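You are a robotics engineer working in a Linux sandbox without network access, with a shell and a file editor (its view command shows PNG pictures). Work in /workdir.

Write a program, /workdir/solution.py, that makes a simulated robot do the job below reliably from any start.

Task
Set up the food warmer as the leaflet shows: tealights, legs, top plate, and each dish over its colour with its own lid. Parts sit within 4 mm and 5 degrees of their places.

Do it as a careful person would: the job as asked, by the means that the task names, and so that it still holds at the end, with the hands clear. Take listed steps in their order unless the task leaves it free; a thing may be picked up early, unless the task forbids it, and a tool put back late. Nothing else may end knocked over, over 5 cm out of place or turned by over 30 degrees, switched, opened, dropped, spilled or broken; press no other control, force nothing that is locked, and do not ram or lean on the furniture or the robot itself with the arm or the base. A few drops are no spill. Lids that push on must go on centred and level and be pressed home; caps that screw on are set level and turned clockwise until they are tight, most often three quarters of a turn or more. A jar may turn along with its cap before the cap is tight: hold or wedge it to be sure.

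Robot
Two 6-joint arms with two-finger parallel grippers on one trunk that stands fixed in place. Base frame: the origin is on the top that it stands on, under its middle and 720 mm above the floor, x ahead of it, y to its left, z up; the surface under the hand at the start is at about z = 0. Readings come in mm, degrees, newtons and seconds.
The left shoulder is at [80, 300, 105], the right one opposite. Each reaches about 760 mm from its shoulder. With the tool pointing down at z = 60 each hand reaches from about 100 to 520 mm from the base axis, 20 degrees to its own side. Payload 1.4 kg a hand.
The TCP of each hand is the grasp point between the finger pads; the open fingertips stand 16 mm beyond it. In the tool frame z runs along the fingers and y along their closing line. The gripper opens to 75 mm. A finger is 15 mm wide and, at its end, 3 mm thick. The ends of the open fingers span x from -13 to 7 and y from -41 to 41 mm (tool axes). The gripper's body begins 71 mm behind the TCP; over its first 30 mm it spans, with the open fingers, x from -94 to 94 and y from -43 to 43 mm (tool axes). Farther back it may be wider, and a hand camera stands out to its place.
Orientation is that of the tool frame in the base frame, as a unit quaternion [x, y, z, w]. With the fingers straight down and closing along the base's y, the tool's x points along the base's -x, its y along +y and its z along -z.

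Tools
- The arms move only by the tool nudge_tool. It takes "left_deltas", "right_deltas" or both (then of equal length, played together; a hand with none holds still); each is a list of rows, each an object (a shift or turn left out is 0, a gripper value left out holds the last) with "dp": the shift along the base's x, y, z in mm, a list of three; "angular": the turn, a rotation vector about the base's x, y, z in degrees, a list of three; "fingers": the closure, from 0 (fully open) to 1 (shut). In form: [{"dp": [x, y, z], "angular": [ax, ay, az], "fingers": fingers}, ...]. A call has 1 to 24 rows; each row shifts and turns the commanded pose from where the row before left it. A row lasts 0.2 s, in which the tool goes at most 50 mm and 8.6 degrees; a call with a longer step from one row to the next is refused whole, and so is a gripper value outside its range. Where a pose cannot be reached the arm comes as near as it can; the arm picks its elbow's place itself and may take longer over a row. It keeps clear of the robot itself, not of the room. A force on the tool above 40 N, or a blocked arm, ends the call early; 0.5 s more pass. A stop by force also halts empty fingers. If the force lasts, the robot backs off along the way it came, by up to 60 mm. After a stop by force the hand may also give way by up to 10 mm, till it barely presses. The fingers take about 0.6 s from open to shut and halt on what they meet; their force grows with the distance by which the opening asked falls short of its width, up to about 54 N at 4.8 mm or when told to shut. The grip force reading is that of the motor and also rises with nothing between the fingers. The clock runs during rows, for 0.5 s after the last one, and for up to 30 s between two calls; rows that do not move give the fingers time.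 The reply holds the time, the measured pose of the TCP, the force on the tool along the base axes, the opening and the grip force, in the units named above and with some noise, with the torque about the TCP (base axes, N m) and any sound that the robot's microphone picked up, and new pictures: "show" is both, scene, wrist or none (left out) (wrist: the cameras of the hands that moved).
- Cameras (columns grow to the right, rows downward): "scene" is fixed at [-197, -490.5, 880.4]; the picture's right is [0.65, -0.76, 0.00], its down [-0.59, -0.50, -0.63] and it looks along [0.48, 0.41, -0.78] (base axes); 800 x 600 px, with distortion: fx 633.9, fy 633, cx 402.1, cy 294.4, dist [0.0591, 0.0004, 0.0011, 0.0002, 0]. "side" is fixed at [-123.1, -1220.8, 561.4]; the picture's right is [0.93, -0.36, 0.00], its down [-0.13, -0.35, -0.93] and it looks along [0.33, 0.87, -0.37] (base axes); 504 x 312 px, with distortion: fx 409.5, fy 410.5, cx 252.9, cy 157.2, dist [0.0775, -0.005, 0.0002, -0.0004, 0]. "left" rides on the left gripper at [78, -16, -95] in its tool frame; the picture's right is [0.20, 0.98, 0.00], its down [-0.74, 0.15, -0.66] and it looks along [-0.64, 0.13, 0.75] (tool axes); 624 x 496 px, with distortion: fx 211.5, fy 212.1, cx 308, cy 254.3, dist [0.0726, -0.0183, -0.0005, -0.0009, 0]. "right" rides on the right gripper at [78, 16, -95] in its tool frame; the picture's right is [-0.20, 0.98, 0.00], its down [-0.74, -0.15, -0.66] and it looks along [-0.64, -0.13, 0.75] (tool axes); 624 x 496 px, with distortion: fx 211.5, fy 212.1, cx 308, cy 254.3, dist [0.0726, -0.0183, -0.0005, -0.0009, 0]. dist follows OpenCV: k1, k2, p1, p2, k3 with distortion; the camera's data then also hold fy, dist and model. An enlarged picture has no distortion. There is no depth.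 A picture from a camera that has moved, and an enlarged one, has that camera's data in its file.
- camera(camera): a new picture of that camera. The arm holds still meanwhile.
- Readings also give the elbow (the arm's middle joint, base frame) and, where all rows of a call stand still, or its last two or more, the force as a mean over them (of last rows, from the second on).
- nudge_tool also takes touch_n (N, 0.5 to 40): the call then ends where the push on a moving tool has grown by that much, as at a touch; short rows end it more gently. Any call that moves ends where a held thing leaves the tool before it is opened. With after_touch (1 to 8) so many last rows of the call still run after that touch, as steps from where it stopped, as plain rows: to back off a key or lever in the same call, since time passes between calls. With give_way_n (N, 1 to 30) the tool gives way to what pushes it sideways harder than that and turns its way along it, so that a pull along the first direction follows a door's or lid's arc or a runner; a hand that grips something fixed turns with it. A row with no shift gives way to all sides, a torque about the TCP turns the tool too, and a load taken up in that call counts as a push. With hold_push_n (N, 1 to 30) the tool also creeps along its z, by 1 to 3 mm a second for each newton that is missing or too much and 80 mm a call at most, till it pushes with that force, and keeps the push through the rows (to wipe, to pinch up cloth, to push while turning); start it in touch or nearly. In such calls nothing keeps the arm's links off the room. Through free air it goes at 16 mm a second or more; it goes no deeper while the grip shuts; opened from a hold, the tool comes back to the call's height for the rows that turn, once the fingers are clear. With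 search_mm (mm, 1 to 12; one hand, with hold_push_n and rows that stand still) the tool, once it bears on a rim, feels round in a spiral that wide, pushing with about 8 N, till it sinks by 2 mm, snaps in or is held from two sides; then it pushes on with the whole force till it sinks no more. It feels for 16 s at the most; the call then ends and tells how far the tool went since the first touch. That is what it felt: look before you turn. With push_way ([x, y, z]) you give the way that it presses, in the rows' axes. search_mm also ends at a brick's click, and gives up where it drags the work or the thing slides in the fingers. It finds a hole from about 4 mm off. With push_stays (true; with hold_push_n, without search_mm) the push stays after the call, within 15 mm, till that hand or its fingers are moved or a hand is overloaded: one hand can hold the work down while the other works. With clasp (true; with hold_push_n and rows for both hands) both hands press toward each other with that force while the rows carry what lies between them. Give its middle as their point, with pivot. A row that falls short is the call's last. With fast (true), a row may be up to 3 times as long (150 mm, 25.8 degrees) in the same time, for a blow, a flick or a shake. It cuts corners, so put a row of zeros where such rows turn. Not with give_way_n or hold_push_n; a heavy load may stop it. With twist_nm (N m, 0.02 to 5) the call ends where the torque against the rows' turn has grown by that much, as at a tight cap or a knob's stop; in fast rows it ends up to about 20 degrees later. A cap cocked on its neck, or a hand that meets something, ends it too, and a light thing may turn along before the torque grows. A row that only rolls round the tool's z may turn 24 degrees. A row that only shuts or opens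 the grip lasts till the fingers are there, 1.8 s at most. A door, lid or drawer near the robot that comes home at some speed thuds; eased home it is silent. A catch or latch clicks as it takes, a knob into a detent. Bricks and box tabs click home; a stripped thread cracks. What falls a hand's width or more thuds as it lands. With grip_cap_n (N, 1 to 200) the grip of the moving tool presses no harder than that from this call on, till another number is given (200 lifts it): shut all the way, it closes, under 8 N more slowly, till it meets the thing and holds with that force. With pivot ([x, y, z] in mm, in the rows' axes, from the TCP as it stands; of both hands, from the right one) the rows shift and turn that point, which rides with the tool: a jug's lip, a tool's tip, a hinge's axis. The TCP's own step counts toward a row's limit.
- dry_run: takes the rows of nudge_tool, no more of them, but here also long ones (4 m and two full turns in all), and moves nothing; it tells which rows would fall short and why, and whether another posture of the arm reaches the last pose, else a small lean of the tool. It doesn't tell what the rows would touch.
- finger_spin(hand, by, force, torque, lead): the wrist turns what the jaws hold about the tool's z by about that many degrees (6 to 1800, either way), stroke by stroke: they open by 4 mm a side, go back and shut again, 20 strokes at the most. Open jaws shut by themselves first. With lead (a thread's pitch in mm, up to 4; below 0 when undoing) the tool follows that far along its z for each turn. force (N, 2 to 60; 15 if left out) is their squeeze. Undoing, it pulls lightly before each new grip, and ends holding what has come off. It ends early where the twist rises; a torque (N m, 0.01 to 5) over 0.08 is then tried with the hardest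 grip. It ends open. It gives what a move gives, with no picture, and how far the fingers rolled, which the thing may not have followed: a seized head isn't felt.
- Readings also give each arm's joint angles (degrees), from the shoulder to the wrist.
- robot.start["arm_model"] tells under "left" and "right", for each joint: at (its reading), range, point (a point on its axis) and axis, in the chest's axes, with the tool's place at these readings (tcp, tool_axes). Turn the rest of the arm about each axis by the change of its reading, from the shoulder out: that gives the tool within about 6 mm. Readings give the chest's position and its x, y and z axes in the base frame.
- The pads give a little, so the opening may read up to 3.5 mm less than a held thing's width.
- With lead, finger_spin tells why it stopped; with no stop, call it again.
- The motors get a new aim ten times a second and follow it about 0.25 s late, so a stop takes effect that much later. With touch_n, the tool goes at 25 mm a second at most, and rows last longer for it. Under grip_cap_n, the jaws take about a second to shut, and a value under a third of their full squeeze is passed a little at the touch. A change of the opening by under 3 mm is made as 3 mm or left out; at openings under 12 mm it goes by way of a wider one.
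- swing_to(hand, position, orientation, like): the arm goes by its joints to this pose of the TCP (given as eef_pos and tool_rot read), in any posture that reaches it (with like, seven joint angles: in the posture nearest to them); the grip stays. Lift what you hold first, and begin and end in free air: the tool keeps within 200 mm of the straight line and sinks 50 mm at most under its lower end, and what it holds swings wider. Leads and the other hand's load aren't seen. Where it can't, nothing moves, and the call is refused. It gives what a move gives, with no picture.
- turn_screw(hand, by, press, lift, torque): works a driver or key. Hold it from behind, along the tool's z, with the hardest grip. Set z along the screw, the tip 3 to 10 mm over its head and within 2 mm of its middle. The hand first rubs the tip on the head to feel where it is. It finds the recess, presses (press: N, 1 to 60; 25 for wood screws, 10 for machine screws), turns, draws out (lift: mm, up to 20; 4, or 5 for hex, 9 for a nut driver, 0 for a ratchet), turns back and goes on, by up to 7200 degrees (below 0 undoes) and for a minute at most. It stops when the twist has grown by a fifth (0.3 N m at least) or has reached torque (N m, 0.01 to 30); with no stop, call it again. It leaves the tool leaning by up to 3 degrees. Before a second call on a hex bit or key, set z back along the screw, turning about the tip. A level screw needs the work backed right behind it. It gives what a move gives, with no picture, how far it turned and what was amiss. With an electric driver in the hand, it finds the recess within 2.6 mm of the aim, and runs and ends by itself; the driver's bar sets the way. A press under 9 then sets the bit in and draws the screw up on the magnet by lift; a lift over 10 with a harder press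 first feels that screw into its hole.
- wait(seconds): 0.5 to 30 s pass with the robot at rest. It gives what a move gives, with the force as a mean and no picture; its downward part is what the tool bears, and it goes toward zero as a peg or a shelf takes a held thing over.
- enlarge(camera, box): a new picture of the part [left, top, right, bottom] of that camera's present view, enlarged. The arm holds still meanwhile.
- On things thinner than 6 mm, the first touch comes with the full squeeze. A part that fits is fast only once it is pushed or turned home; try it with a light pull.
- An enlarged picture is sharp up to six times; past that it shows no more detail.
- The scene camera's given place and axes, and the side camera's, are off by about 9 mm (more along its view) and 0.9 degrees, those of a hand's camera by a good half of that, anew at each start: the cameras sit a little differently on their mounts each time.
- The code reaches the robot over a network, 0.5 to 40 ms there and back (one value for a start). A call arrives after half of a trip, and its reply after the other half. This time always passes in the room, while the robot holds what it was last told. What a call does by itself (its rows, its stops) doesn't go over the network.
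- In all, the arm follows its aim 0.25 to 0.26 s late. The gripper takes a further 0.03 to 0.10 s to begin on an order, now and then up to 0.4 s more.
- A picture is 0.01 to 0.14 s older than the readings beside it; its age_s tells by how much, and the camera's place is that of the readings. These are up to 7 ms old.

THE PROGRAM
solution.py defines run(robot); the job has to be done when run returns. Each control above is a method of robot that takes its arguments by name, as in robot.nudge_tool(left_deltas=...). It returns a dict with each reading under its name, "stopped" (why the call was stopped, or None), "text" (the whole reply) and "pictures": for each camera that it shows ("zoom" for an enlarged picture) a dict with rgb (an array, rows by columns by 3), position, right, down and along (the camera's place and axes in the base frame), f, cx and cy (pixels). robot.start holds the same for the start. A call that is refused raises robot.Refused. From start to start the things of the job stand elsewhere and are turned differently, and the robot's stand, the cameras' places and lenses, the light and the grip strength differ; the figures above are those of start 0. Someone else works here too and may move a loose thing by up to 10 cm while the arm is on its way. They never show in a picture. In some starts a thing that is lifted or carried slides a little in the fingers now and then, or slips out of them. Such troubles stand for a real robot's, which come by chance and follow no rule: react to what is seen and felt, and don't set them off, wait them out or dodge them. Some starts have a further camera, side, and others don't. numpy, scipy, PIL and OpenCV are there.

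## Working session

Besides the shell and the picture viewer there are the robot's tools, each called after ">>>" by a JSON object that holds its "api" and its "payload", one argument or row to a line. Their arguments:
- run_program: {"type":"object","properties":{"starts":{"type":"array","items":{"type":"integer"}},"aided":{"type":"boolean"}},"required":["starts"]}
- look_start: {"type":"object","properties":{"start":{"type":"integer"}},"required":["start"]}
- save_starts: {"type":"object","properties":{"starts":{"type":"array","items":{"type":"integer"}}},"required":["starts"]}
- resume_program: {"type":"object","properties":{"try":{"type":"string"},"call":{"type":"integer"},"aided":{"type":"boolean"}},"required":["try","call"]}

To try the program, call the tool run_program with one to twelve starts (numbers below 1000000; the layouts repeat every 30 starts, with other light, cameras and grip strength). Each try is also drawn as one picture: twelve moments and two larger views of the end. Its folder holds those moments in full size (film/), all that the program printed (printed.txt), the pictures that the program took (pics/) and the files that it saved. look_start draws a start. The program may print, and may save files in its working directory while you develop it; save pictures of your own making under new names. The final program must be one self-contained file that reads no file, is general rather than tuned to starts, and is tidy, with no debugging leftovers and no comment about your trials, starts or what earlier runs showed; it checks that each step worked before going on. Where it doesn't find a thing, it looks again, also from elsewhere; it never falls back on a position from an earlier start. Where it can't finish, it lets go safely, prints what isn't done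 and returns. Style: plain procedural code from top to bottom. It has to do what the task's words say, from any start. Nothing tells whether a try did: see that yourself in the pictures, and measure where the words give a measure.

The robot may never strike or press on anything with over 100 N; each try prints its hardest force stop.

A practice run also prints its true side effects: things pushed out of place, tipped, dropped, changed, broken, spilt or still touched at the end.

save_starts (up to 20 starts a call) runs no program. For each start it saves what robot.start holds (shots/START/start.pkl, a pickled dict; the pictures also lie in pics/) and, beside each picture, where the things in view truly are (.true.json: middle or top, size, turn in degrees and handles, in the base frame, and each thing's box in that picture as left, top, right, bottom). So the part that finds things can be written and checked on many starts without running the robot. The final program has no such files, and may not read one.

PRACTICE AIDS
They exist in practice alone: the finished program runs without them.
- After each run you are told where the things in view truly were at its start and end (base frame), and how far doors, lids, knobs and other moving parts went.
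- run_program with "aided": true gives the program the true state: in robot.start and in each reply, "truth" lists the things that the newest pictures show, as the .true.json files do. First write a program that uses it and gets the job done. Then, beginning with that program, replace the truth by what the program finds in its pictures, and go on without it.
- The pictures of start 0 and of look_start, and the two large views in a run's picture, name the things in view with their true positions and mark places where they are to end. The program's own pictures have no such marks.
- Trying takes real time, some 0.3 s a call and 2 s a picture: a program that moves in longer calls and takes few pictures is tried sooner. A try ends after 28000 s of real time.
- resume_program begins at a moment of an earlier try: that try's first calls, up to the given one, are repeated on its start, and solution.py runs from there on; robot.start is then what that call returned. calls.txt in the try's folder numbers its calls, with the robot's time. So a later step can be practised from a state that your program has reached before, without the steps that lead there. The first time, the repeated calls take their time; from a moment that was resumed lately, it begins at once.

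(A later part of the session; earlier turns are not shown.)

```bash
cd /workdir && cat src/2_vision.py
```

```text
# ---------------------------------------------------------------------------------------------------- pictures

def tones(rgb):
    """Brightness and two colour balances, on a scale on which exposure and colour cast only add a constant."""
    logs = np.log(np.asarray(rgb, np.float32) + 12)
    return logs @ np.array([[0.2, 1.2, 0.0], [0.2, -1.2, 1.2], [0.2, 0.0, -1.2]], np.float32)


TONES = tones([colour for colour, _ in PAINTS.values()])
SPREADS = np.array([spread for _, spread in PAINTS.values()])
SHADOW = 0.3


def camera_of(picture):
    axes = np.array([picture["right"], picture["down"], picture["along"]]).T
    return pose(picture["position"], Rotation.from_matrix(axes).as_matrix())


def lens_of(picture):
    K = np.array([[picture["f"], 0, picture["cx"]], [0, picture.get("fy", picture["f"]), picture["cy"]], [0, 0, 1]])
    return K, np.array(picture.get("dist", np.zeros(5)), float)


def project(lens, points):
    """Pixels of points in the camera's frame; those far outside the view become -1000."""
    K, (k1, k2, p1, p2, _) = lens
    z = np.maximum(points[..., 2], 1e-3)
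    x, y = points[..., 0] / z, points[..., 1] / z
    rr = x * x + y * y
    radial = 1 + k1 * rr + k2 * rr * rr
    u = K[0, 0] * (x * radial + 2 * p1 * x * y + p2 * (rr + 2 * x * x)) + K[0, 2]
    v = K[1, 1] * (y * radial + p1 * (rr + 2 * y * y) + 2 * p2 * x * y) + K[1, 2]
    return np.where((rr < 3.2)[..., None], np.stack([u, v], axis=-1), -1000.0)


def rays_of(lens, pixels):
    flat = cv2.undistortPoints(np.asarray(pixels, float).reshape(-1, 1, 2), *lens).reshape(-1, 2)
    return np.c_[flat, np.ones(len(flat))]


def sample(image, pixels):
    pixels = pixels.astype(np.float32)
    return cv2.remap(image, pixels[..., 0], pixels[..., 1], cv2.INTER_LINEAR)


def likeness(view, paint):
    """How much each pixel looks like that paint, from 0 to 1."""
    off = (view["tones"] - view["cast"] - TONES[PAINT_ID[paint]]) / SPREADS[PAINT_ID[paint]]
    return (1 / (1 + (np.sum(off * off, axis=-1) / 3) ** 3)).astype(np.float32)


def colour_cast(views):
    """What a camera adds to all tones, judged by the board's wood, the commonest colour of its sort."""
    off = np.vstack([view["tones"][:240:4, ::4].reshape(-1, 3) for view in views]) - TONES[PAINT_ID["wood"]]
    middle = np.zeros(3)
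    for width in (2.0, 1.5, 1.0, 1.0, 1.0):
        middle = np.median(off[norm((off - middle) / (0.3, 0.1, 0.14), axis=1) < width], axis=0)
    return middle


def trace(scene, rays):
    """For each ray the depth, the index in the scene and the paint of the first face that it meets."""
    depth = np.full(len(rays), 1e5)
    owner = np.full(len(rays), -1)
    paint = np.full(len(rays), PAINT_ID["table"])
    unit = rays / norm(rays, axis=1, keepdims=True)
    for index, (shape, T) in enumerate(scene):
        near = np.flatnonzero(norm(np.cross(unit, apply(T, shape["middle"])), axis=1) < shape["radius"])
        corners = apply(T, shape["points"])[shape["faces"]]
        front = np.flatnonzero(np.linalg.det(corners) < -1e-3)
        if len(near) and len(front):
            weights = rays[near].astype(np.float32) @ inv(corners[front]).astype(np.float32).transpose(2, 1, 0)
            closeness = np.where(weights.min(axis=0) >= -1e-9, weights.sum(axis=0), 0)
            reach = 1 / np.maximum(closeness.max(axis=1), 1e-6)
            first = reach < depth[near]
            depth[near[first]], owner[near[first]] = reach[first], index
            paint[near[first]] = shape["paints"][front[closeness.argmax(axis=1)[first]]]
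    return depth, owner, paint


def outline(shape, T, focal, spacing=6):
    """Points along the silhouette and the paint borders of a shape at T, their directions and their weights."""
    sight, size = inv(T)[:3, 3] - shape["points"][shape["faces"]].mean(axis=1), norm(shape["normals"], axis=1)
    slant = np.sum(shape["normals"] * sight, axis=1) / size / norm(sight, axis=1)
    facing = slant > 0
    wall = np.abs(shape["normals"][:, 2]) < 0.1 * size
    mirroring = np.isin(shape["paints"], GLOSSY) & (size > 600) & (slant < np.where(wall, 0.5, 0.22))
    sure = facing & ~np.isin(shape["paints"], UNSURE) & ~mirroring
    a, b = shape["beside"].T
    border = (a == b) | (facing[a] != facing[b]) | (shape["paints"][a] != shape["paints"][b])
    ends = shape["points"][shape["edges"][border & (sure[a] | sure[b])]]
    start, along = ends[:, 0], ends[:, 1] - ends[:, 0]
    length = norm(along, axis=1)
    shares = length * focal / np.maximum(norm(apply(T, start + along / 2), axis=1), 60) / spacing
    counts = np.minimum(np.ceil(shares), 120).astype(int)
    edge = np.repeat(np.arange(len(ends)), counts)
    fraction = (np.arange(len(edge)) - np.repeat(np.cumsum(counts) - counts, counts) + 0.5) / counts[edge]
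    return (start[edge] + along[edge] * fraction[:, None], along[edge] / length[edge, None],
            np.minimum(shares / counts, 1)[edge])


def expected_edges(view, scene, count):
    """The edges of the scene's first so many shapes that should show, with the paints on their two sides."""
    height, width = view["rgb"].shape[:2]
    table = []
    for index, (shape, T) in enumerate(scene[:count]):
        local, direction, weight = outline(shape, T, view["lens"][0][0, 0])
        table.append(np.c_[np.full(len(local), index), weight, apply(T, local), apply(T, local + 0.2 * direction)])
    table = np.vstack(table)
    pixels = project(view["lens"], table[:, 2:5])
    tangents = project(view["lens"], table[:, 5:8]) - pixels
    inside = np.all((pixels > 6) & (pixels < (width - 7, height - 7)), axis=1) & (norm(tangents, axis=1) > 1e-6)
    if not inside.any():
        return None
    table, pixels, tangents = table[inside], pixels[inside], tangents[inside]
    index, depth = table[:, 0].astype(int), table[:, 4]
    normals = tangents[:, ::-1] * (1, -1) / norm(tangents, axis=1, keepdims=True)
    probes = pixels + np.array([-3.0, -0.6, 0.6, 3.0])[:, None, None] * normals
    reach, owner, paint = (a.reshape(4, -1) for a in trace(scene, rays_of(view["lens"], probes)))
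    own = (owner[1:3] == index) & (np.abs(reach[1:3] - depth) < 4 + 0.03 * depth)
    clean = own.any(axis=0) & (reach[1:3].min(axis=0) > 0.97 * depth - 4)
    clean &= (paint[0] == paint[1]) & (paint[2] == paint[3]) & ~(paint == PAINT_ID["unknown"]).any(axis=0)
    clean &= norm(TONES[paint[1]] - TONES[paint[2]], axis=1) > 0.15
    flip = ~own[0] | np.isin(paint[1], UNSURE)
    edges = {"index": index, "weight": table[:, 1], "points": table[:, 2:5], "pixels": pixels,
             "normals": np.where(flip[:, None], -normals, normals),
             "inner": np.where(flip, paint[2], paint[1]), "outer": np.where(flip, paint[1], paint[2])}
    return {key: value[clean] for key, value in edges.items()} if clean.any() else None


def match_edges(view, edges, reach):
    """How far along its normal (pixels, up to its reach) the picture shows each expected edge, and how clearly."""
    widest = np.ceil(reach.max()) + 3
    steps = np.arange(-widest, widest + 0.1, 0.5)
    normals = edges["normals"][:, None]
    line = edges["pixels"][:, None] + steps[:, None] * normals
    colours = sum(sample(view["rgb"], line + side * normals[..., ::-1] * (1, -1)) for side in (-1.2, 0, 1.2)) / 3
    tone = tones(colours) - view["cast"]
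    change = tone[:, 8:] - tone[:, :-8]
    expected = TONES[edges["outer"]] - TONES[edges["inner"]]
    size = norm(expected, axis=1, keepdims=True)
    along = np.einsum("nsc,nc->ns", change, expected / size)
    across = norm(change - along[..., None] * (expected / size)[:, None], axis=2)
    any_backdrop = (edges["inner"] == PAINT_ID["finger"])[:, None]
    contrast = np.where(any_backdrop, norm(change, axis=2) / 0.5, (along - 0.4 * across) / size)
    off_tone = tone[:, :-8] - TONES[edges["inner"]][:, None]
    off_tone[..., 0] -= np.clip(off_tone[..., 0], -SHADOW, 0)
    off_tone = norm(off_tone / SPREADS[edges["inner"]][:, None], axis=2)
    score = contrast / (1 + (off_tone / 3) ** 4)
    peak = (score[:, 1:-1] >= score[:, :-2]) & (score[:, 1:-1] >= score[:, 2:])
    peak &= np.abs(steps[5:-5]) <= reach[:, None] + 0.5
    nearness = np.exp(-0.5 * (steps[5:-5] / (reach[:, None] + 1)) ** 2)
    best = np.argmax(np.where(peak, np.minimum(score[:, 1:-1], 0.8) * nearness, -1), axis=1)
    rows = np.arange(len(best))
    window = colours[rows[:, None], best[:, None] + np.arange(11)]
    jump = window[:, -2:].mean(axis=1) - window[:, :2].mean(axis=1)
    slope = np.einsum("nsc,nc->ns", np.diff(window, axis=1), jump)
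    slope = np.maximum(slope - 0.25 * slope.max(axis=1, keepdims=True), 0) + 1e-9
    offset = steps[best + 5] + slope @ (np.arange(10) - 4.5) * 0.5 / slope.sum(axis=1)
    return offset, np.clip((score[rows, best + 1] - 0.15) / 0.3, 0, 1) * peak[rows, best]


def edge_rates(view, edges, camera, pivots):
    """Pixels that each edge moves along its normal for each mm and degree of a step about its pivot."""
    moves = [project(view["lens"], edges["points"] + 0.01 * axis) - edges["pixels"] for axis in np.eye(3)]
    rates = np.sum(np.array(moves) * edges["normals"], axis=2).T / 0.01 @ camera[:3, :3].T
    return np.c_[rates, np.radians(np.cross(apply(camera, edges["points"]) - pivots, rates))]


def fit(views, doubt, things, reaches):
    """Fits the hands' poses in the views and the things' poses to the pictures.

    doubt is the covariance of the views' poses, and each thing has its own. Returns the poses of the views and
    then the things, their covariance, and for each thing how much of its outline should show and which share of
    that does.
    """
    first = [view.get("expected", view["tool"]) for view in views] + [thing["T"] for thing in things]
    poses = [view["tool"] for view in views] + first[len(views):]
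    prior = block_diag(doubt, *[thing["doubt"] for thing in things])
    prior_weight = information = inv(prior)
    shown, support = np.zeros(len(things)), np.zeros(len(things))
    for widest in reaches:
        found = []
        for v, view in enumerate(views):
            camera = poses[v] @ view["mount"]
            scene = [(thing["shape"], inv(camera) @ T) for thing, T in zip(things, poses[len(views):])]
            edges = expected_edges(view, scene + view["in_front"], len(things))
            if edges is not None:
                rates = np.zeros((len(edges["index"]), len(poses), 6))
                column = len(views) + edges["index"]
                rates[:, v] = -edge_rates(view, edges, camera, poses[v][:3, 3])
                rates[np.arange(len(column)), column] = edge_rates(view, edges, camera, np.array(poses)[column, :3, 3])
                rates = rates.reshape(len(column), -1)
                reach = np.minimum(widest, 2 + 2.5 * np.sqrt(np.sum(rates @ prior * rates, axis=1)))
                found.append((rates, *match_edges(view, edges, reach), reach, edges["weight"], edges["index"]))
        if not found:
            break
        rates, offset, clarity, reach, weight, index = (np.concatenate(column) for column in zip(*found))
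        pull = prior_weight @ np.concatenate([gap(a, b) for a, b in zip(first, poses)])
        step = np.zeros(len(prior))
        for shrink in 0.9 * 0.75 ** np.arange(6):
            scale = np.maximum(reach * shrink, 0.9)
            trust = weight * clarity / (1 + ((offset - rates @ step) / scale) ** 2) ** 2 / np.minimum(scale, 2) ** 2
            information = prior_weight + rates.T @ (rates * trust[:, None])
            step = np.linalg.solve(information, pull + rates.T @ (trust * offset))
        poses = [shifted(T, part) for T, part in zip(poses, step.reshape(-1, 6))]
        matched = (clarity > 0.3) & (np.abs(offset - rates @ step) < 1.3)
        shown = np.bincount(index, weight, len(things))
        support = np.bincount(index, weight * matched, len(things)) / np.maximum(shown, 1e-6)
    return poses, inv(information), shown, support


# ---------------------------------------------------------------------------------------------------- finding things

CELL = 3.0
GROUND = np.stack(np.meshgrid(np.arange(0, 720, CELL), np.arange(-690, 690, CELL), indexing="ij"), axis=-1)

# How far a pose may be off: x, y, z in mm, then the turns about x, y, z in degrees.
FIXED = (0.01,) * 6
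SETTLED = (0.3, 0.3, 0.05, 0.02, 0.02, 0.1)
NEAR = (1.5, 1.5, 0.05, 0.02, 0.02, 1)
ROUGH = (8, 8, 0.05, 0.02, 0.02, 5)
ANYWHERE = (40, 40, 0.05, 0.02, 0.02, 10)
RELEASED = (1, 1, 0.7, 1.5, 1.5, 1.5)
ASKEW = (3, 3, 2.5, 3, 3, 3)
TUMBLED = (8, 8, 8, 10, 10, 10)
# The same for a thing between the fingers, about the grasp point and in the tool's axes.
GRIPPED = (1, 1, 0.7, 1.5, 1.5, 1.5)
SLID = (3, 1, 3, 2.5, 5, 3)
SWUNG = (7, 1.5, 7, 5, 15, 6)


def doubt_for(kind, slack):
    """A round thing's turn doesn't show, and a long thing is seldom far off in angle."""
    scale = (1, 1, 1, 1, 1, 0.001) if kind in ROUND else (1, 1, 1, 0.4, 1, 0.4) if kind in FLOORS else 1
    return np.diag(np.maximum(np.multiply(slack, scale), 0.01) ** 2)


def doubt_in_hand(tool, T, slack):
    """The doubt about the pose T of a thing that may have shifted and swung between the fingers."""
    rates = block_diag(tool[:3, :3], tool[:3, :3])
    rates[:3, 3:] = np.radians(np.cross(tool[:3, :3].T, T[:3, 3] - tool[:3, 3])).T
    return rates * np.square(slack) @ rates.T


def new_thing(name, kind, colour=None):
    return {"name": name, "kind": kind, "colour": colour, "shape": shape_of(kind, colour), "T": None,
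            "seen": False, "placed": False, "failed_grips": []}


def ground_map(views, likenesses, z):
    """The likeness that the views give to each cell of the level plane at z. The nearest ones count most."""
    total, weights = np.full(GROUND.shape[:2], 0.007), np.full(GROUND.shape[:2], 0.05)
    for view, like in zip(views, likenesses):
        points = apply(inv(view["tool"] @ view["mount"]), np.dstack([GROUND, np.full(GROUND.shape[:2], z)]))
        pixels = project(view["lens"], points)
        weight = sample(view["free"], pixels) * (300 / np.maximum(norm(points, axis=-1), 150)) ** 4
        total += weight * sample(like, pixels)
        weights += weight
    return (total / weights).astype(np.float32)


def guesses(views, thing, floor):
    """Poses at which the pictures' colours speak for such a thing standing on a floor that high, best first."""
    kind, template = thing["kind"], TEMPLATES[thing["kind"]]
    likenesses = [likeness(view, OWN_PAINT.get(kind, thing["colour"])) for view in views]
    maps = {z: ground_map(views, likenesses, floor + z) for z in {entry[1] for entry in template}}
    yaws = [0] if kind in ROUND else range(-30, 31, 2) if kind == "board" else range(-90, 90, 5)
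    half = int((thing["shape"]["radius"] + max(entry[3][1] for entry in template)) / CELL) + 2
    x, y = np.mgrid[-half:half + 1, -half:half + 1] * CELL
    scores = np.zeros((len(yaws),) + GROUND.shape[:2], np.float32)
    for score, yaw in zip(scores, np.radians(yaws)):
        u, v = x * np.cos(yaw) + y * np.sin(yaw), y * np.cos(yaw) - x * np.sin(yaw)
        for weight, z, (mid_x, mid_y, half_x, half_y), (near, far) in template:
            distance = distance_to_rectangle(u - mid_x, v - mid_y, half_x, half_y)
            band = ((distance >= near) & (distance <= far)).astype(np.float32)
            score += weight / band.sum() * cv2.filter2D(maps[z], -1, band, borderType=cv2.BORDER_CONSTANT)
    best = scores.max(axis=0)
    peaks = np.argwhere((best == cv2.dilate(best, np.ones((9, 9)))) & (best > min(0.2, best.max() / 2)))
    peaks = sorted(map(tuple, peaks), key=lambda peak: -best[peak])
    return [upright(*GROUND[peak], floor, yaws[scores[(slice(None),) + peak].argmax()]) for peak in peaks]


def behind(view, things):
    """The view, with these things hiding whatever lies behind them."""
    to_camera = inv(view["tool"] @ view["mount"])
    return dict(view, in_front=view["in_front"] + [(thing["shape"], to_camera @ thing["T"]) for thing in things])


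def refit(views, thing, others, T, doubt):
    """Fits one thing alone, from T on, with the cameras and the other things held still: its support and pose."""
    steady = [dict(behind(view, others), expected=view["tool"]) for view in views]
    reaches = (24, 16) * int(doubt[2, 2] > 20) + (12, 8, 5, 3, 2)
    poses, _, shown, support = fit(steady, np.eye(6 * len(views)) * 0.002, [dict(thing, T=T, doubt=doubt)], reaches)
    return support[0] if shown[0] > 5 else 0, poses[-1]


def find(views, thing, others, floor):
    """Looks all over the views for the thing standing on a floor that high: its support and pose."""
    tries = [(0, None)]
    for T in guesses(views, thing, floor):
        taken = any(other["kind"] == thing["kind"] and other["colour"] == thing["colour"] and
                    norm(other["T"][:2, 3] - T[:2, 3]) < 28 for other in others)
        on_board = all(distance_to_rectangle(*apply(inv(other["T"]), T[:3, 3])[:2], *BOARD_HALF) < 100
                       for other in others if other["kind"] == "board")
        if on_board and not taken and len(tries) < 4 and tries[-1][0] < 0.7:
            tries.append(refit(views, thing, others, T, doubt_for(thing["kind"], ROUGH)))
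    return max(tries, key=lambda entry: entry[0])


def read_marks(views, base):
    """Turns the base's frame so that its marks lie at -x, and notes their colours bay by bay."""
    maps = {colour: ground_map(views, [likeness(view, colour) for view in views], base["T"][2, 3] + BASE_TOP)
            for colour in COLOURS}
    for T in (base["T"], base["T"] @ upright(0, 0, 0, 180)):
        marks = []
        for y in BAYS:
            points = apply(T, [(MARK_X + dx, y + dy, 0) for dx in (-2, 0, 2) for dy in range(-18, 19, 4)])
            cells = (points[None, :, :2] - GROUND[0, 0])[..., ::-1] / CELL
            marks += [colour for colour in COLOURS if sample(maps[colour], cells).mean() > 0.3]
        if sorted(marks) == sorted(COLOURS):
            base.update(T=T, colour=marks, shape=shape_of("base", marks))
            return True
    return False
```

```bash
cd /workdir && cat src/3_arms.py src/4_motion.py
```

```text
# ---------------------------------------------------------------------------------------------------- arms

def read_tool(reply, side):
    return pose(reply[side + "_eef_pos"], Rotation.from_quat(reply[side + "_tool_rot"]).as_matrix())


def new_arm(start, side):
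    """An arm's measures from the robot's own model, and what will be learnt about its errors."""
    model = start["arm_model"][side]
    points = np.array(model["point"])[[0, 1, 3, 4, 5, 6]] + start["chest position"]
    axes = np.array(model["axis"])[[0, 1, 3, 4, 5, 6]]
    tool = pose(np.add(model["tcp"], start["chest position"]), np.array(model["tool_axes"]).T)
    wrist = points[5] + axes[5] * np.dot(points[4] - points[5], axes[5])
    forearm = points[3] - points[2]
    read = read_tool(start, side)
    mount = inv(read) @ camera_of(start["pictures"][side])
    return {"side": side, "foot": points[0, :2], "shoulder": (norm(points[1, :2] - points[0, :2]), points[1, 2]),
            "upper": norm(points[2] - points[1]), "fore": norm(forearm), "drop": norm(points[3] - wrist),
            "wrist": apply(inv(tool), wrist), "pitch_limit": model["range"][4][1], "roll_limit": model["range"][6][1],
            "pitch_zero": model["at"][4] - np.degrees(np.arcsin(forearm[2] / norm(forearm)) + np.arcsin(tool[2, 0])),
            "read_mount": mount, "mount": mount, "cast": np.zeros(3),
            "errors": np.zeros(15), "error_doubt": np.diag(np.square(OFFSETS + DRIFT)),
            "read": read, "aim": read, "last_look": read, "opening": start[side + "_opening"],
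            "held": None, "in_hand": None, "outward": 1 if side == "left" else -1}


# An arm's errors: an offset at each joint and a steady shift, then the drift of the hand that these leave unexplained.
OFFSETS = (1.0, 0.7, 0.8, 3.0, 2.5, 2.5, 8, 8, 5)
DRIFT = (0.9, 0.9, 1.1, 0.3, 0.3, 0.25)


def posture(arm, T):
    """For tool poses: how the tool moves with each of the arm's errors, and how many degrees are to spare."""
    tcp, z = T[..., :3, 3], T[..., :3, 2]
    wrist = tcp + T[..., :3, :3] @ arm["wrist"]
    out = wrist - (*arm["foot"], 0)
    out[..., 2] = 0
    out /= norm(out, axis=-1, keepdims=True)
    up = np.broadcast_to((0, 0, 1.0), out.shape)
    across = np.cross(up, out)
    nod = np.cross(z, across)
    nod /= norm(nod, axis=-1, keepdims=True)
    shoulder = (*arm["foot"], arm["shoulder"][1]) + arm["shoulder"][0] * out
    knuckle = wrist + arm["drop"] * np.cross(nod, across)
    span = norm(knuckle - shoulder, axis=-1)
    rise = np.arctan2((knuckle - shoulder)[..., 2], np.sum((knuckle - shoulder) * out, axis=-1))
    a, b = arm["upper"], arm["fore"]
    upper_rise = rise + np.arccos(np.clip((a * a + span * span - b * b) / (2 * a * span), -1, 1))
    fore_rise = rise - np.arccos(np.clip((b * b + span * span - a * a) / (2 * b * span), -1, 1))
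    elbow = shoulder + a * (np.cos(upper_rise)[..., None] * out + np.sin(upper_rise)[..., None] * up)
    pitch = arm["pitch_zero"] + np.degrees(fore_rise - np.arcsin(nod[..., 2]))
    roll = np.degrees(np.arccos(np.clip(-np.sum(T[..., :3, 0] * nod, axis=-1), -1, 1)))
    bend = np.degrees(upper_rise - fore_rise)
    spare = np.minimum.reduce([arm["pitch_limit"] - pitch, arm["roll_limit"] - roll, (bend - 22) / 2, (145 - bend) / 2])
    joints = [(up, shoulder - arm["shoulder"][0] * out), (across, shoulder), (across, elbow), (across, knuckle),
              (nod, wrist), (z, wrist)]
    rates = np.stack([np.concatenate([np.radians(np.cross(axis, tcp - point)), axis], axis=-1)
                      for axis, point in joints], axis=-1)
    steady = np.broadcast_to(np.c_[np.eye(6)[:, :3], np.eye(6)], rates.shape[:-1] + (9,))
    return np.concatenate([rates, steady], axis=-1), spare


def true_pose(arm, read):
    return shifted(read, posture(arm, read)[0] @ arm["errors"])


def reading_for(arm, T):
    """What the motors read when the tool truly is at T."""
    read = T
    for _ in range(3):
        read = shifted(T, -posture(arm, read)[0] @ arm["errors"])
    return read


def tool_of(arm):
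    return true_pose(arm, arm["read"])


def spare_at(arm, T):
    return posture(arm, reading_for(arm, T))[1]


def forget_drift(arm):
    """What the last look told of the hand's drift holds the less, the farther the hand has moved since."""
    step = gap(arm["read"], arm["last_look"])
    keep = np.r_[np.ones(9), np.full(6, 0.9 * np.exp(-norm(step[:3]) / 200 - norm(step[3:]) / 60))]
    arm["errors"] = arm["errors"] * keep
    arm["error_doubt"] = arm["error_doubt"] * np.outer(keep, keep) + np.diag((1 - keep ** 2) * np.r_[[0] * 9, DRIFT] ** 2)
    arm["last_look"] = arm["read"]


def view_of(arm, picture):
    """A hand camera's picture, with the pose of the hand as far as it is known and the gripper in front."""
    read = camera_of(picture) @ inv(arm["read_mount"])
    rgb = picture["rgb"].astype(np.float32)
    gripper = gripper_shape(arm["opening"])
    free = np.ones(rgb.shape[:2], np.float32)
    for face in project(lens_of(picture), apply(inv(arm["mount"]), gripper["points"]))[gripper["faces"]]:
        if face.min() > -500:
            cv2.fillConvexPoly(free, face.round().astype(np.int32), 0)
    free[int(0.78 * len(free)):] = 0
    return {"arm": arm, "rgb": rgb, "tones": tones(cv2.blur(rgb, (2, 2), anchor=(0, 0))), "lens": lens_of(picture),
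            "cast": arm["cast"], "read": read, "tool": true_pose(arm, read), "mount": arm["mount"],
            "in_front": [(gripper, inv(arm["mount"]))], "free": cv2.erode(free, np.ones((7, 7)))}


def calibrate_mount(arm, pictures):
    """Finds how the camera truly sits on the hand, from where it shows the open fingers."""
    views = [dict(view_of(arm, picture), tool=np.eye(4), in_front=[]) for picture in pictures]
    fingers = {"shape": gripper_shape(arm["opening"]), "T": np.eye(4), "doubt": np.diag([16] * 3 + [0.09] * 3)}
    poses, _, _, support = fit(views, np.eye(6 * len(views)) * 1e-6, [fingers], (26, 18, 10, 5, 3, 2))
    arm["mount"] = inv(poses[-1]) @ arm["mount"]
    return support[0] > 0.5


def locate(arms, views, things, reaches):
    """Fits the views and the things, and learns from it how the arms' readings err. Returns what fit tells."""
    rates = np.zeros((len(views), 6, len(arms), 15))
    for i, view in enumerate(views):
        view["expected"] = true_pose(view["arm"], view["read"])
        rates[i, :, SIDES.index(view["arm"]["side"])] = posture(view["arm"], view["read"])[0]
    rates = rates.reshape(6 * len(views), -1)
    error_doubt = block_diag(*[arms[side]["error_doubt"] for side in SIDES])
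    own = np.tile(DRIFT, len(views)) * (0.7 if len(views) > 2 else 0.15)
    doubt = rates @ error_doubt @ rates.T + np.diag(own ** 2)
    poses, after, shown, support = fit(views, doubt, things, reaches)
    gain = error_doubt @ rates.T @ inv(doubt)
    lesson = gain @ np.concatenate([gap(T, view["read"]) - gap(view["expected"], view["read"])
                                    for T, view in zip(poses, views)])
    error_doubt -= gain @ (doubt - after[:len(doubt), :len(doubt)]) @ gain.T
    for i, side in enumerate(SIDES):
        arms[side]["errors"] = arms[side]["errors"] + lesson[15 * i:15 * i + 15]
        arms[side]["error_doubt"] = error_doubt[15 * i:15 * i + 15, 15 * i:15 * i + 15]
    for view, T in zip(views, poses):
        view["tool"] = view["expected"] = T
    return poses[len(views):], shown, support


# ---------------------------------------------------------------------------------------------------- room to move

def known(job, *but):
    return [thing for thing in job["things"] if thing["T"] is not None and thing not in but]


def holders(job, thing):
    return [side for side in SIDES if job["arms"][side]["held"] is thing]


def hand_points(arm, opening):
    """Points on the fingers, and points on the rest of the hand with its camera, in the tool frame."""
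    sections = [[np.interp(z, np.array(FINGER)[:, 0], column) for column in np.array(FINGER).T]
                for z in (-58, -45, -35, -25, -15, -6, 2, 10, 16)]
    fingers = [(x, way * (opening / 2 + y), z) for z, x0, x1, y0, y1 in sections
               for x in np.linspace(x0, x1, 4) for y in (y0, y1) for way in (1, -1)]
    brackets = [(x, way * (opening / 2 + y), -52) for x in range(-100, -50, 13) for y in (3, 15, 27) for way in (1, -1)]
    body = [(x, y, -71) for x in np.linspace(-94, 10, 8) for y in np.linspace(-50, 50, 8)]
    lens = arm["mount"][:3, 3]
    camera = [lens + (x, y, z) for x in (-12, 0, 12, 24) for y in (-19, -7, 7, 19) for z in (-24, 12)]
    camera += [lens * (share, share, 1) for share in (0.25, 0.4, 0.55, 0.7)]
    return np.array(fingers), np.array(brackets + body + camera)


def underside(kind):
    """Points under a part, out to its rim, in its own frame."""
    _, _, half_x, half_y, rounding, bottom, _ = BLOCKS[kind][0]
    grid = np.mgrid[-1:1:8j, -1:1:8j].reshape(2, -1).T
    spread = grid * (half_x, half_y) + rounding * grid * np.abs(grid).max(axis=1, keepdims=True) / norm(grid, axis=1)[:, None]
    return np.c_[spread, np.full(len(grid), bottom)]


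def blocks_of(thing):
    """An upright frame for the thing, and the blocks that it fills there."""
    if tilt_of(thing["T"]) < 8:
        return levelled(thing["T"]), BLOCKS[thing["kind"]]
    points = apply(thing["T"], thing["shape"]["points"])
    low, high = points.min(axis=0), points.max(axis=0)
    return np.eye(4), [(*(low + high)[:2] / 2, *(high - low)[:2] / 2, 0, low[2], high[2])]


def gaps_to_blocks(things, points, floors=True):
    """How far beside and how far above each block the points are."""
    beside, above = [np.full(points.shape[:-1], 1e3)], [np.full(points.shape[:-1], 1e3)]
    for thing in things:
        frame, blocks = blocks_of(thing)
        u, v, w = np.moveaxis(apply(inv(frame), points), -1, 0)
        for x, y, half_x, half_y, rounding, _, top in blocks[thing["kind"] in FLOORS and not floors:]:
            beside.append(distance_to_rectangle(u - x, v - y, half_x, half_y) - rounding)
            above.append(w - top)
    return np.array(beside), np.array(above)


def gap_to_leaflet(job, points):
    """How far the points are in front of the nearest that the leaflet can lean behind the board."""
    if job["board"]["T"] is None:
        return np.full(points.shape[:-1], 1e3)
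    u, _, w = np.moveaxis(apply(inv(job["board"]["T"]), points), -1, 0)
    lean = np.radians(LEAFLET_LEAN)
    return (BOARD_HALF[0] + 6 - u) * np.cos(lean) + (w + BOARD_TOP) * np.sin(lean)


def room_around(job, things, points, floors=True):
    beside, above = gaps_to_blocks(things, points, floors)
    return np.minimum(np.maximum(beside, above).min(axis=0), gap_to_leaflet(job, points)).min(axis=-1)


def lift_needed(job, arm, tools):
    """How much higher each tool pose has to be for the hand and its load to pass over everything."""
    points = np.vstack(hand_points(arm, arm["opening"]))
    if arm["held"]:
        points = np.vstack([points, apply(arm["in_hand"], underside(arm["held"]["kind"]))])
    points = apply(tools, points)
    beside, above = gaps_to_blocks(known(job, arm["held"]), points)
    over_things = np.where(beside < 20, 14 - above, -1e3).max(axis=0)
    off_leaflet = (7 - gap_to_leaflet(job, points)) / np.sin(np.radians(LEAFLET_LEAN))
    return np.maximum(over_things, off_leaflet).max(axis=-1)


def azimuth(arm, T):
    return np.degrees(np.arctan2(T[..., 1, 3] - arm["foot"][1], T[..., 0, 3] - arm["foot"][0]))


def swung(arm, angles):
    """A turn about the arm's own upright axis."""
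    return pose((*arm["foot"], 0)) @ spun(angles) @ pose((*-arm["foot"], 0))


def leaned(arm, tools, angles):
    """The tool poses with the fingers pointing farther out, which gives the arm more reach and height."""
    bearing = np.radians(azimuth(arm, tools))
    axis = np.stack([np.sin(bearing), -np.cos(bearing), 0 * bearing], axis=-1)
    return shifted(tools, np.concatenate([0 * axis, axis * np.asarray(angles)[..., None]], axis=-1))


def within_reach(arm, readings):
    """The poses, each leaned as far as the arm needs to get there."""
    for _ in range(30):
        short = posture(arm, readings)[1] < 1
        if not short.any():
            break
        readings = leaned(arm, readings, 0.5 * short)
    return readings


def cleared(job, paths):
    """The paths raised over what lies below them, and leaned where one hand needs that to reach."""
    arms = job["arms"]
    first = next(iter(paths.values()))
    along = np.r_[0, np.cumsum(norm(np.diff(first[:, :2, 3], axis=0), axis=1) + 2)]
    apart = np.abs(along - along[:, None])
    lean = np.zeros(len(first))
    for _ in range(14):
        result = {side: leaned(arms[side], path, lean) for side, path in paths.items()}
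        lift = np.max([lift_needed(job, arms[side], path) for side, path in result.items()], axis=0)
        height = first[:, 2, 3] + np.maximum(lift, 0)
        height = np.max(height - 0.7 * apart, axis=1)
        height = np.minimum(np.maximum.accumulate(height), np.maximum.accumulate(height[::-1])[::-1])
        result = {side: raised(path, height - first[:, 2, 3]) for side, path in result.items()}
        spare = np.min([spare_at(arms[side], path) for side, path in result.items()], axis=0)
        if spare.min() > 1.5 or len(paths) > 1:
            break
        lean = np.max(lean + 2.5 * (spare <= 1.5) - 0.2 * apart, axis=1)
    if spare.min() < -3:
        raise RuntimeError("no way within reach")
    return result


# ---------------------------------------------------------------------------------------------------- moving

def carried_pose(job, thing):
    """Where the thing is, judged by the one or two hands that hold it."""
    cross = np.vstack([np.eye(3), -np.eye(3)]) * 15
    arms = [job["arms"][side] for side in holders(job, thing)]
    own = np.vstack([apply(inv(arm["in_hand"]), cross) for arm in arms])
    there = np.vstack([apply(tool_of(arm), cross) for arm in arms])
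    rotation = Rotation.align_vectors(there - there.mean(axis=0), own - own.mean(axis=0))[0].as_matrix()
    return pose(there.mean(axis=0) - rotation @ own.mean(axis=0), rotation)


def nudge(job, rows, **options):
    """Plays rows, takes in the readings, and notices a stop or a load that has left the fingers."""
    arms = job["arms"]
    reply = job["robot"].nudge_tool(**{side + "_deltas": part for side, part in rows.items()}, **options)
    stop = reply["stopped"] or ("out of reach" if "out of reach" in reply["text"] else None)
    if stop:
        reply = job["robot"].wait(seconds=1.5)
    for side, arm in arms.items():
        arm["read"], arm["opening"] = read_tool(reply, side), reply[side + "_opening"]
        for row in rows.get(side, ()):
            arm["aim"] = shifted(arm["aim"], row.get("dp", [0] * 3) + row.get("angular", [0] * 3))
    if stop:
        accept_lag(job, rows)
    for arm in arms.values():
        if arm["held"]:
            arm["held"]["T"] = carried_pose(job, arm["held"])
    for arm in arms.values():
        if arm["held"] and arm["opening"] < 0.4 * GRIPS[arm["held"]["kind"]]["width"]:
            stop = f"the {arm['held']['name']} slipped out of the {arm['side']} hand"
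            arm["held"]["seen"], arm["held"] = False, None
    if stop:
        raise RuntimeError(stop)


def accept_lag(job, sides):
    """Takes the distance by which these hands now trail their commands as what they do in free air."""
    for side in sides:
        job["arms"][side]["aim"] = job["arms"][side]["read"]


def play(job, aims, pace):
    """Commands the hands through lists of readings, at no more than pace mm a row."""
    steps = {}
    for side, path in aims.items():
        arm = job["arms"][side]
        path = [arm["aim"], *within_reach(arm, np.reshape(path, (-1, 4, 4)))]
        steps[side] = np.array([gap(b, a) for a, b in zip(path, path[1:])])
    sizes = [np.maximum(norm(part[:, :3], axis=1) / pace, norm(part[:, 3:], axis=1) / min(pace / 2, 7))
             for part in steps.values()]
    counts = np.maximum(np.ceil(np.max(sizes, axis=0)), 1).astype(int)
    rows = {side: [{"dp": step[:3].tolist(), "angular": step[3:].tolist()}
                   for step in np.repeat(part / counts[:, None], counts, axis=0)] + [{}] for side, part in steps.items()}
    for first in range(0, counts.sum() + 1, 24):
        nudge(job, {side: part[first:first + 24] for side, part in rows.items()})


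def glide(job, paths, pace):
    """Takes the hands through true poses."""
    play(job, {side: reading_for(job["arms"][side], np.asarray(path)) for side, path in paths.items()}, pace)


def settle(job, goals, within=0.7):
    """Works against the joints' friction until the hands, or the foot of what one holds, are at the goals."""
    arms = {side: job["arms"][side] for side in goals}
    glide(job, goals, 6)
    for attempt in range(6):
        aims, worst = {}, 0
        for side, arm in arms.items():
            if norm(np.minimum(gap(arm["aim"], arm["read"])[:3], (100, 100, 0))) > 7:
                glide(job, {side: raised(tool_of(arm), 6) for side, arm in arms.items()}, 6)
                raise RuntimeError("something is in the hand's way")
            point = pose(arm["in_hand"][:3, 3]) if arm["held"] and len(goals) == 1 else np.eye(4)
            miss = gap(goals[side] @ point, tool_of(arm) @ point)
            miss[2] *= abs(miss[2]) > 1.5 * within
            miss[3:] *= attempt < 2 and norm(miss[3:]) > within
            worst = max(worst, norm(miss * (1, 1, 0.5, 1, 1, 1)))
            aims[side] = shifted(arm["aim"] @ point, np.clip(miss, -3, 3)) @ inv(point)
        if worst < within or attempt == 5:
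            break
        play(job, aims, 6)
    accept_lag(job, goals)


def push_along(job, goals, way, step, steered_to):
    """Moves the hands that way in small steps, to the goals or until something bars the way with a few newtons.

    They are kept on their lines while more than steered_to is left to go. Tells how much is left in the end.
    """
    arms = {side: job["arms"][side] for side in goals}

    def misses():
        return {side: gap(goals[side], tool_of(arm))[:3] for side, arm in arms.items()}

    left = nearest = max(miss @ way for miss in misses().values())
    unstrained, stalls = {side: arm["aim"] for side, arm in arms.items()}, 0
    while left > 0.7 and stalls * step < 7:
        aims = {}
        for side, miss in misses().items():
            move = way * (miss @ way - max(left - step, -0.5)) + (miss - way * (miss @ way)) * 0.7 * (left > steered_to)
            aims[side] = pose(move) @ arms[side]["aim"]
        play(job, aims, 6)
        left, stalls = max(miss @ way for miss in misses().values()), stalls + 1
        if left < nearest - 0.6 or left <= 0.7:
            nearest, unstrained, stalls = left, aims, 0
    if stalls:
        play(job, unstrained, 3)
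    return left


def travel(job, goals, stay_clear=False):
    """Moves the hands straight up, across above everything, and straight down to the goals."""
    lines = {}
    for side, goal in goals.items():
        arm = job["arms"][side]
        first, last = (azimuth(arm, T) * (len(goals) == 1) for T in (tool_of(arm), goal))
        start = swung(arm, -first) @ tool_of(arm)
        lines[side] = first, last, start, gap(swung(arm, -last) @ goal, start)
    length = max(norm(step[:3]) + 3 * norm(step[3:]) + 6 * abs(last - first) for first, last, _, step in lines.values())
    shares = np.linspace(0, 1, int(length / 20) + 2)
    paths = cleared(job, {side: swung(job["arms"][side], first + shares * (last - first)) @
                          shifted(start, np.outer(shares, step)) for side, (first, last, start, step) in lines.items()})
    glide(job, paths, 30)
    accept_lag(job, goals)
    if not stay_clear:
        glide(job, goals, 8)


def set_fingers(job, sides, opening, force=200):
    closure = float(np.clip(1 - opening / FULL_OPENING, 0, 1))
    nudge(job, {side: [{"fingers": closure}, {}, {}] for side in sides}, grip_cap_n=force)


def go_to_post(job, side, radius, bearing, height, lean=0):
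    """Moves a hand to a place above the things; the bearing counts toward the arm's own side."""
    arm = job["arms"][side]
    post = swung(arm, bearing * arm["outward"]) @ pose((*(arm["foot"] + (radius, 0)), height), DOWN)
    if norm(gap(leaned(arm, post, lean), tool_of(arm))[:2]) > 15:
        travel(job, {side: leaned(arm, post, lean)}, stay_clear=True)


def park(job, sides):
    for side in sides:
        go_to_post(job, side, *PARKING[side])


DOWN = np.diag([-1.0, 1.0, -1.0])
DOWNWARD = DOWN[2]
PARKING = {"left": (200, 10, 160), "right": (200, 40, 160)}
```

```bash
cd /workdir && cat src/5_look.py src/dev.py
```

```text
# ---------------------------------------------------------------------------------------------------- looking

# Posts from which a hand camera overlooks the board: radius, bearing, height and lean.
LOOKOUTS = [[(200, 0, 160), (200, -30, 160), (200, -60, 160), (380, -35, 150, 15)],
            [(260, 10, 160, 5), (300, -20, 170, 10), (300, -55, 170, 10), (160, -25, 160)]]


def photograph(job, side):
    forget_drift(job["arms"][side])
    return job["robot"].camera(camera=side)["pictures"][side]


def tour(job, lookouts):
    """Pictures from each hand at its lookouts. The other hand keeps out of the way meanwhile."""
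    pictures = {}
    for side in SIDES:
        park(job, [other for other in SIDES if other != side])
        pictures[side] = []
        for post in [(200, 30, 160)] * (side == "right") + lookouts:
            go_to_post(job, side, *post)
            pictures[side].append(photograph(job, side))
    return pictures


def lessons(job):
    """What has been learnt of the arms' errors so far, to go back to."""
    return {side: {key: arm[key] for key in ("errors", "error_doubt")} for side, arm in job["arms"].items()}


def relocate(job, views, before, reaches):
    """Fits the views and all known things afresh, from what had been learnt before. Returns what locate does."""
    for side in SIDES:
        job["arms"][side].update(before[side])
    return locate(job["arms"], views, known(job), reaches)


def floor_for(job, thing):
    return job["board"]["T"][2, 3] + (PLATE_RAILS if thing["kind"] == "plate" else 0)


def map_parts(job, pictures, board_guess, unlearnt):
    """Builds the map from one guess at the board's pose. Each round of finds sharpens the views for the next."""
    arms, board = job["arms"], job["board"]
    for side in SIDES:
        arms[side].update(unlearnt[side])
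    views = [view_of(arms[side], picture) for side in SIDES for picture in pictures[side]]
    for thing in job["things"]:
        thing.update(T=None, doubt=doubt_for(thing["kind"], ANYWHERE), seen=True)
    board["T"] = board_guess
    board["T"] = relocate(job, views, unlearnt, (32, 26, 20, 14, 8, 5, 3))[0][0]
    for _ in range(3):
        for thing in job["things"]:
            if thing["T"] is None:
                support, T = find(views, thing, known(job), floor_for(job, thing))
                thing["T"] = T if support > 0.45 else None
                if thing is job["base"] and support > 0.45 and not read_marks(views, thing):
                    thing["T"] = None
        for thing, T, _, support in zip(known(job), *relocate(job, views, unlearnt, (24, 16, 10, 6, 3, 2))):
            thing["T"] = thing["home"] = T if support > 0.5 or thing is board else None
        complete = len(known(job)) == len(job["things"])
        parts = known(job, board)
        if not find_again(views, board, parts, refit(views, board, parts, board["T"], doubt_for("board", FIXED))[0]):
            if complete:
                return True
    return False


def survey(job):
    """Finds the board and all parts, and how the cameras and the arms' readings are off."""
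    arms, unlearnt = job["arms"], lessons(job)
    pictures = {side: [] for side in SIDES}
    for lookouts in LOOKOUTS:
        views = []
        for side, taken in tour(job, lookouts).items():
            pictures[side] += taken
            arms[side].update(unlearnt[side])
            arms[side]["cast"] = colour_cast([view_of(arms[side], picture) for picture in pictures[side]])
            calibrate_mount(arms[side], pictures[side])
            views += [view_of(arms[side], picture) for picture in pictures[side]]
        if any(map_parts(job, pictures, guess, unlearnt) for guess in guesses(views, job["board"], BOARD_TOP)[:3]):
            return
    raise RuntimeError("not found: " + ", ".join(thing["name"] for thing in job["things"] if thing["T"] is None))


def keep_heading(thing, T):
    """T, turned end for end if that is nearer to how the thing stood."""
    return T @ spun(180) if T[:2, 0] @ thing["T"][:2, 0] < 0 else T


def find_again(views, thing, others, share):
    """Seeks a thing of whose outline only that share shows where it should. Tells whether it was found elsewhere."""
    better, T = refit(views, thing, others, thing["T"], doubt_for(thing["kind"], ROUGH))
    if better < 0.7 and not thing["placed"]:
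        better, T = find(views, thing, others, thing["T"][2, 3])
    if better > max(0.6, share + 0.12):
        thing["T"] = keep_heading(thing, T)
    return better > max(0.6, share + 0.12)


def look_closely(job, views, thing, others):
    """Fits a thing that is held or has just been let go. The wilder a pose, the better it has to match."""
    sides = holders(job, thing)
    start = carried_pose(job, thing) if sides else thing["T"]
    if len(sides) == 1 and thing["kind"] != "plate":
        doubts = [doubt_in_hand(tool_of(job["arms"][sides[0]]), start, slack) for slack in (GRIPPED, SLID, SWUNG)]
    else:
        doubts = [doubt_for(thing["kind"], slack) for slack in (RELEASED, ASKEW, TUMBLED)]
    best = (0.35, start)
    for doubt, handicap in zip(doubts, (0, 0.1, 0.25)):
        if best[0] < 0.8:
            share, T = refit(views, thing, others, start, doubt)
            best = max(best, (share - handicap, T), key=lambda entry: entry[0])
    thing["seen"], thing["T"] = best[0] > 0.35, best[1]
    for side in sides:
        job["arms"][side]["in_hand"] = inv(tool_of(job["arms"][side])) @ thing["T"]


def look(job, sides, wanted=(), loose=None):
    """Brings all that shows in those hands' cameras up to date, and the wanted things with most care.

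    A thing that is held, or the loose one that has just been let go, may be off in any way.
    """
    arms = job["arms"]
    views = [view_of(arms[side], photograph(job, side)) for side in sides]
    loose = loose or next((arms[side]["held"] for side in sides if arms[side]["held"]), None)
    things, before = known(job, loose), lessons(job)
    for view in views:
        view["in_front"] += [(gripper_shape(arm["opening"]), inv(view["tool"] @ view["mount"]) @ tool_of(arm))
                             for arm in arms.values() if arm is not view["arm"]]
    hiding = [behind(view, [loose] * bool(loose)) for view in views]
    for thing in things:
        slack = FIXED if thing is job["board"] else NEAR if thing in wanted else SETTLED
        thing["doubt"] = doubt_for(thing["kind"], slack)
    poses, shown, support = locate(arms, hiding, things, (14, 8, 5, 3, 2))
    suspects = [(thing, share) for thing, amount, share in zip(things[1:], shown[1:], support[1:])
                if (amount > 5 and share < 0.65 if thing in wanted else
                    amount > 20 and share < 0.4 and not thing["placed"])]
    if any([find_again(hiding, thing, known(job, thing, loose), share) for thing, share in suspects]):
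        for side in SIDES:
            arms[side].update(before[side])
        poses, shown, support = locate(arms, hiding, things, (14, 8, 5, 3, 2))
    for thing, T, amount, share in zip(things, poses, shown, support):
        thing["T"] = T
        if amount > (5 if thing in wanted else 20) and thing is not job["board"]:
            thing["seen"] = share > (0.4 if thing in wanted else 0.25)
    if loose:
        look_closely(job, [dict(view, tool=fitted["tool"]) for view, fitted in zip(views, hiding)], loose, things)
    for thing in [*wanted, *[loose] * bool(loose)]:
        if not thing["seen"] and not holders(job, thing):
            raise RuntimeError(f"the {thing['name']} isn't where it was")


def search(job, lost):
    """Looks for lost things from all lookouts, first where they were and then everywhere."""
    for lookouts in LOOKOUTS:
        lost = [thing for thing in lost if not thing["seen"]]
        if not lost:
            break
        pictures = tour(job, lookouts)
        views = [view_of(job["arms"][side], picture) for side in SIDES for picture in pictures[side]]
        others = known(job, *lost)
        for other in others:
            other["doubt"] = doubt_for(other["kind"], FIXED if other is job["board"] else SETTLED)
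        locate(job["arms"], views, others, (12, 6, 3, 2))
        for thing in lost:
            there = refit(views, thing, others, thing["T"], doubt_for(thing["kind"], ASKEW))
            support, T = max(there, find(views, thing, others, floor_for(job, thing)), key=lambda entry: entry[0])
            if support > 0.5:
                thing["T"], thing["seen"] = keep_heading(thing, T), True
                others.append(thing)




# ==== development instrumentation ====
import os, pickle, time, traceback
np.set_printoptions(precision=1, suppress=True, linewidth=220)
_log = open("log.txt", "w"); _raw = open("raw.pkl", "wb")
_S = {"call": 0, "reply": None, "pics": [], "job": None}
_print = print
def print(*a, **k):
    _print(*a, **k)
    if not k:
        _print(f"[{_S['call']}] !!!!", *a, file=_log, flush=True)
def log(*a):
    _print(f"[{_S['call']}]", *a, file=_log, flush=True)
def _p(T):
    return f"{T[:3,3]} yaw {yaw_of(T):.1f} tilt {tilt_of(T):.1f}"
class _Proxy:
    def __init__(s, robot):
        s.r = robot; s.start = robot.start; s.Refused = robot.Refused
    def nudge_tool(s, **k):
        _S["call"] += 1
        rep = s.r.nudge_tool(**k)
        for side in SIDES:
            rows = k.get(side + "_deltas")
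            if rows:
                d = np.sum([r.get("dp", [0, 0, 0]) for r in rows], axis=0); a = np.sum([r.get("angular", [0, 0, 0]) for r in rows], axis=0)
                before = read_tool(_S["reply"] or s.start, side); got = gap(read_tool(rep, side), before)
                log(f"   .{side[0]} n{len(rows)} cmd {np.r_[d,a].astype(float)} got {got} at {np.array(rep[side+'_eef_pos'])} F {np.array(rep[side+'_wrist_force'])} op {rep[side+'_opening']} g {rep[side+'_gripper_force']} t {rep['t']}")
        extra = [l for l in rep["text"].split("\n") if not l.startswith(("t:", "left_", "right_", "chest", "left joints allow", "right joints allow", "head pan"))]
        if rep["stopped"] or extra: log("   STOP/TEXT", rep["stopped"], extra)
        _S["reply"] = rep
        pickle.dump((_S["call"], k, {a: b for a, b in rep.items() if a not in ("pictures", "text")}), _raw); _raw.flush()
        return rep
    def wait(s, **k):
        _S["call"] += 1
        rep = s.r.wait(**k); _S["reply"] = rep
        log("   wait", rep["left_opening"], rep["right_opening"], [l for l in rep["text"].split("\n") if not l.startswith(("t:", "left", "right", "chest", "head pan"))])
        return rep
    def camera(s, **k):
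        _S["call"] += 1
        rep = s.r.camera(**k)
        _S["pics"].append((_S["call"], k["camera"], rep["pictures"][k["camera"]], rep.get("truth")))
        return rep
def overlay(job, side, picture, k=2):
    arm = job["arms"][side]; view = view_of(arm, picture); cam = view["tool"] @ view["mount"]
    things = known(job)
    e = expected_edges(view, [(t["shape"], inv(cam) @ t["T"]) for t in things] + view["in_front"], len(things) + 1)
    im = cv2.resize((255 * (view["rgb"] / 255.) ** 0.7).astype(np.uint8), None, fx=k, fy=k, interpolation=cv2.INTER_CUBIC)
    if e is not None:
        off, cl = match_edges(view, e, np.full(len(e["index"]), 3.0))
        for p, o, c in zip(e["pixels"], off, cl):
            cv2.circle(im, (int((p[0] + .5) * k * 8 - 4), int((p[1] + .5) * k * 8 - 4)), 8, (0, 255, 255) if c > .3 and abs(o) < 1.2 else (255, 0, 255), -1, cv2.LINE_AA, 3)
    return im
def _dump(job, name, extra=None):
    os.makedirs("states", exist_ok=True)
    pickle.dump(({k: v for k, v in job.items() if k != "robot"}, extra), open(f"states/{_S['call']:04d}_{name}.pkl", "wb"))
def _truth(thing, truth):
    name = {"dish": f"{thing['colour']} dish", "lid": f"{thing['colour']} dish lid", "leg": "warmer leg", "plate": "top plate", "base": "warmer base", "tealight": "tealight"}.get(thing["kind"])
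    truth = truth.get("things", []) if isinstance(truth, dict) else truth or []
    c = [t for t in truth if t["name"] == name]
    if not c: return ""
    t = min(c, key=lambda t: norm(np.array(t["centre"]) - thing["T"][:3, 3]))
    return f"TRUE {t['centre'][:2]} foot {t['foot_top_z'][0]} yaw {t['yaw']} tilt {t['tilt']}"
_look, _refit, _locate = look, refit, locate
def refit(views, thing, others, T, slack):
    r = _refit(views, thing, others, T, slack)
    if _S.get("in_look"): log(f"      refit {thing['name']} slack {np.sqrt(slack[2,2]):.1f}/{np.sqrt(slack[0,0]):.1f} support {r[0]:.2f} change {gap(r[1], T)}")
    return r
def locate(arms, views, things, reaches):
    before = [true_pose(v["arm"], v["read"]) for v in views]
    r = _locate(arms, views, things, reaches)
    log("      locate cam change", *[gap(v["tool"], b) for v, b in zip(views[:2], before)], " ".join(f"{t['name'].replace(' ','')}:{a:.0f}/{b:.2f}" for t, a, b in zip(things, r[1], r[2]) if a > 3))
    return r
def look(job, sides, wanted=(), loose=None, **k):
    _dump(job, "look", (list(sides), [t["name"] for t in wanted], loose and loose["name"]))
    n = len(_S["pics"]); before = {t["name"]: t["T"] for t in known(job)}; t0 = time.process_time(); _S["in_look"] = True
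    try:
        return _look(job, sides, wanted, loose, **k)
    finally:
        _S["in_look"] = False
        truth = _S["pics"][-1][3]
        for t in [*wanted, *([loose] if loose else []), *[job["arms"][s]["held"] for s in list(sides)[:1] if job["arms"][s]["held"]]]:
            log(f"   look {t['name']} {_p(t['T'])} change {gap(t['T'], before[t['name']])} {_truth(t, truth)} cpu {time.process_time()-t0:.1f}")
        os.makedirs("ov", exist_ok=True)
        for call, side, picture, _ in _S["pics"][n:]:
            cv2.imwrite(f"ov/{call:04d}_{side}.jpg", overlay(job, side, picture)[..., ::-1], [1, 88])
        del _S["pics"][:]
def _wrap(name, describe):
    inner = globals()[name]
    def outer(job, *a, **k):
        if name != "search" or a[0]: log(name.upper(), describe(job, *a, **k))
        r = inner(job, *a, **k)
        if name == "survey":
            _dump(job, "survey")
            for t in known(job): log("   ", t["name"], _p(t["T"]))
            for arm in job["arms"].values(): log("   errors", arm["errors"], "mount", gap(arm["mount"], arm["read_mount"]), "cast", arm["cast"] * 10)
        if name == "settle":
            log("   settled", *[gap(g, tool_of(job["arms"][s])) for s, g in a[0].items()])
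        if name == "move_on" and a[0]["placed"]: log("INSTALLED", a[0]["name"])
        if name == "search" and a[0]:
            _dump(job, "searched", [t["name"] for t in a[0]])
            for t in a[0]: log("   FOUND?", t["name"], t["seen"], _p(t["T"]), *{_truth(t, p[3]) for p in _S["pics"]})
            del _S["pics"][:]
        return r
    globals()[name] = outer
def _hand(job, s, T):
    arm = job["arms"][s]
    return f"{s} at {T[:3,3]} lean {np.degrees(np.arccos(min(-T[2,2],1))):.0f} roll {(np.degrees(np.arctan2(-T[1,0],-T[0,0]))-azimuth(arm,T)+180)%360-180:.0f}"
_wrap("survey", lambda job: "")
_wrap("search", lambda job, t: (_dump(job, "search", [x["name"] for x in t]), [x["name"] for x in t])[1])
_wrap("move_on", lambda job, t: t["name"])
_wrap("settle", lambda job, g, *a: "")
_wrap("pick", lambda job, t, grips: t["name"] + " " + "; ".join(_hand(job, s, stance(t["T"]) @ g) for s, g in grips.items()))
_wrap("put_down", lambda job, t, spot=None: t["name"] + (" spot " + _p(spot) if spot is not None else " seat " + _p(seat_of(job, t))))
_wrap("let_go", lambda job, t: t["name"] + " " + _p(t["T"]) + " " + "; ".join(_hand(job, s, tool_of(job["arms"][s])) for s in holders(job, t)))
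_seated = is_seated
def is_seated(thing, seat):
    r = _seated(thing, seat); e = seat_error(thing, seat)
    if e[0] < 30: log("   seated?", thing["name"], r, np.array(e))
    return r
_run = run
def run(robot):
    try:
        _run(_Proxy(robot))
    except Exception:
        log(traceback.format_exc()); _print(traceback.format_exc()[-600:])
```

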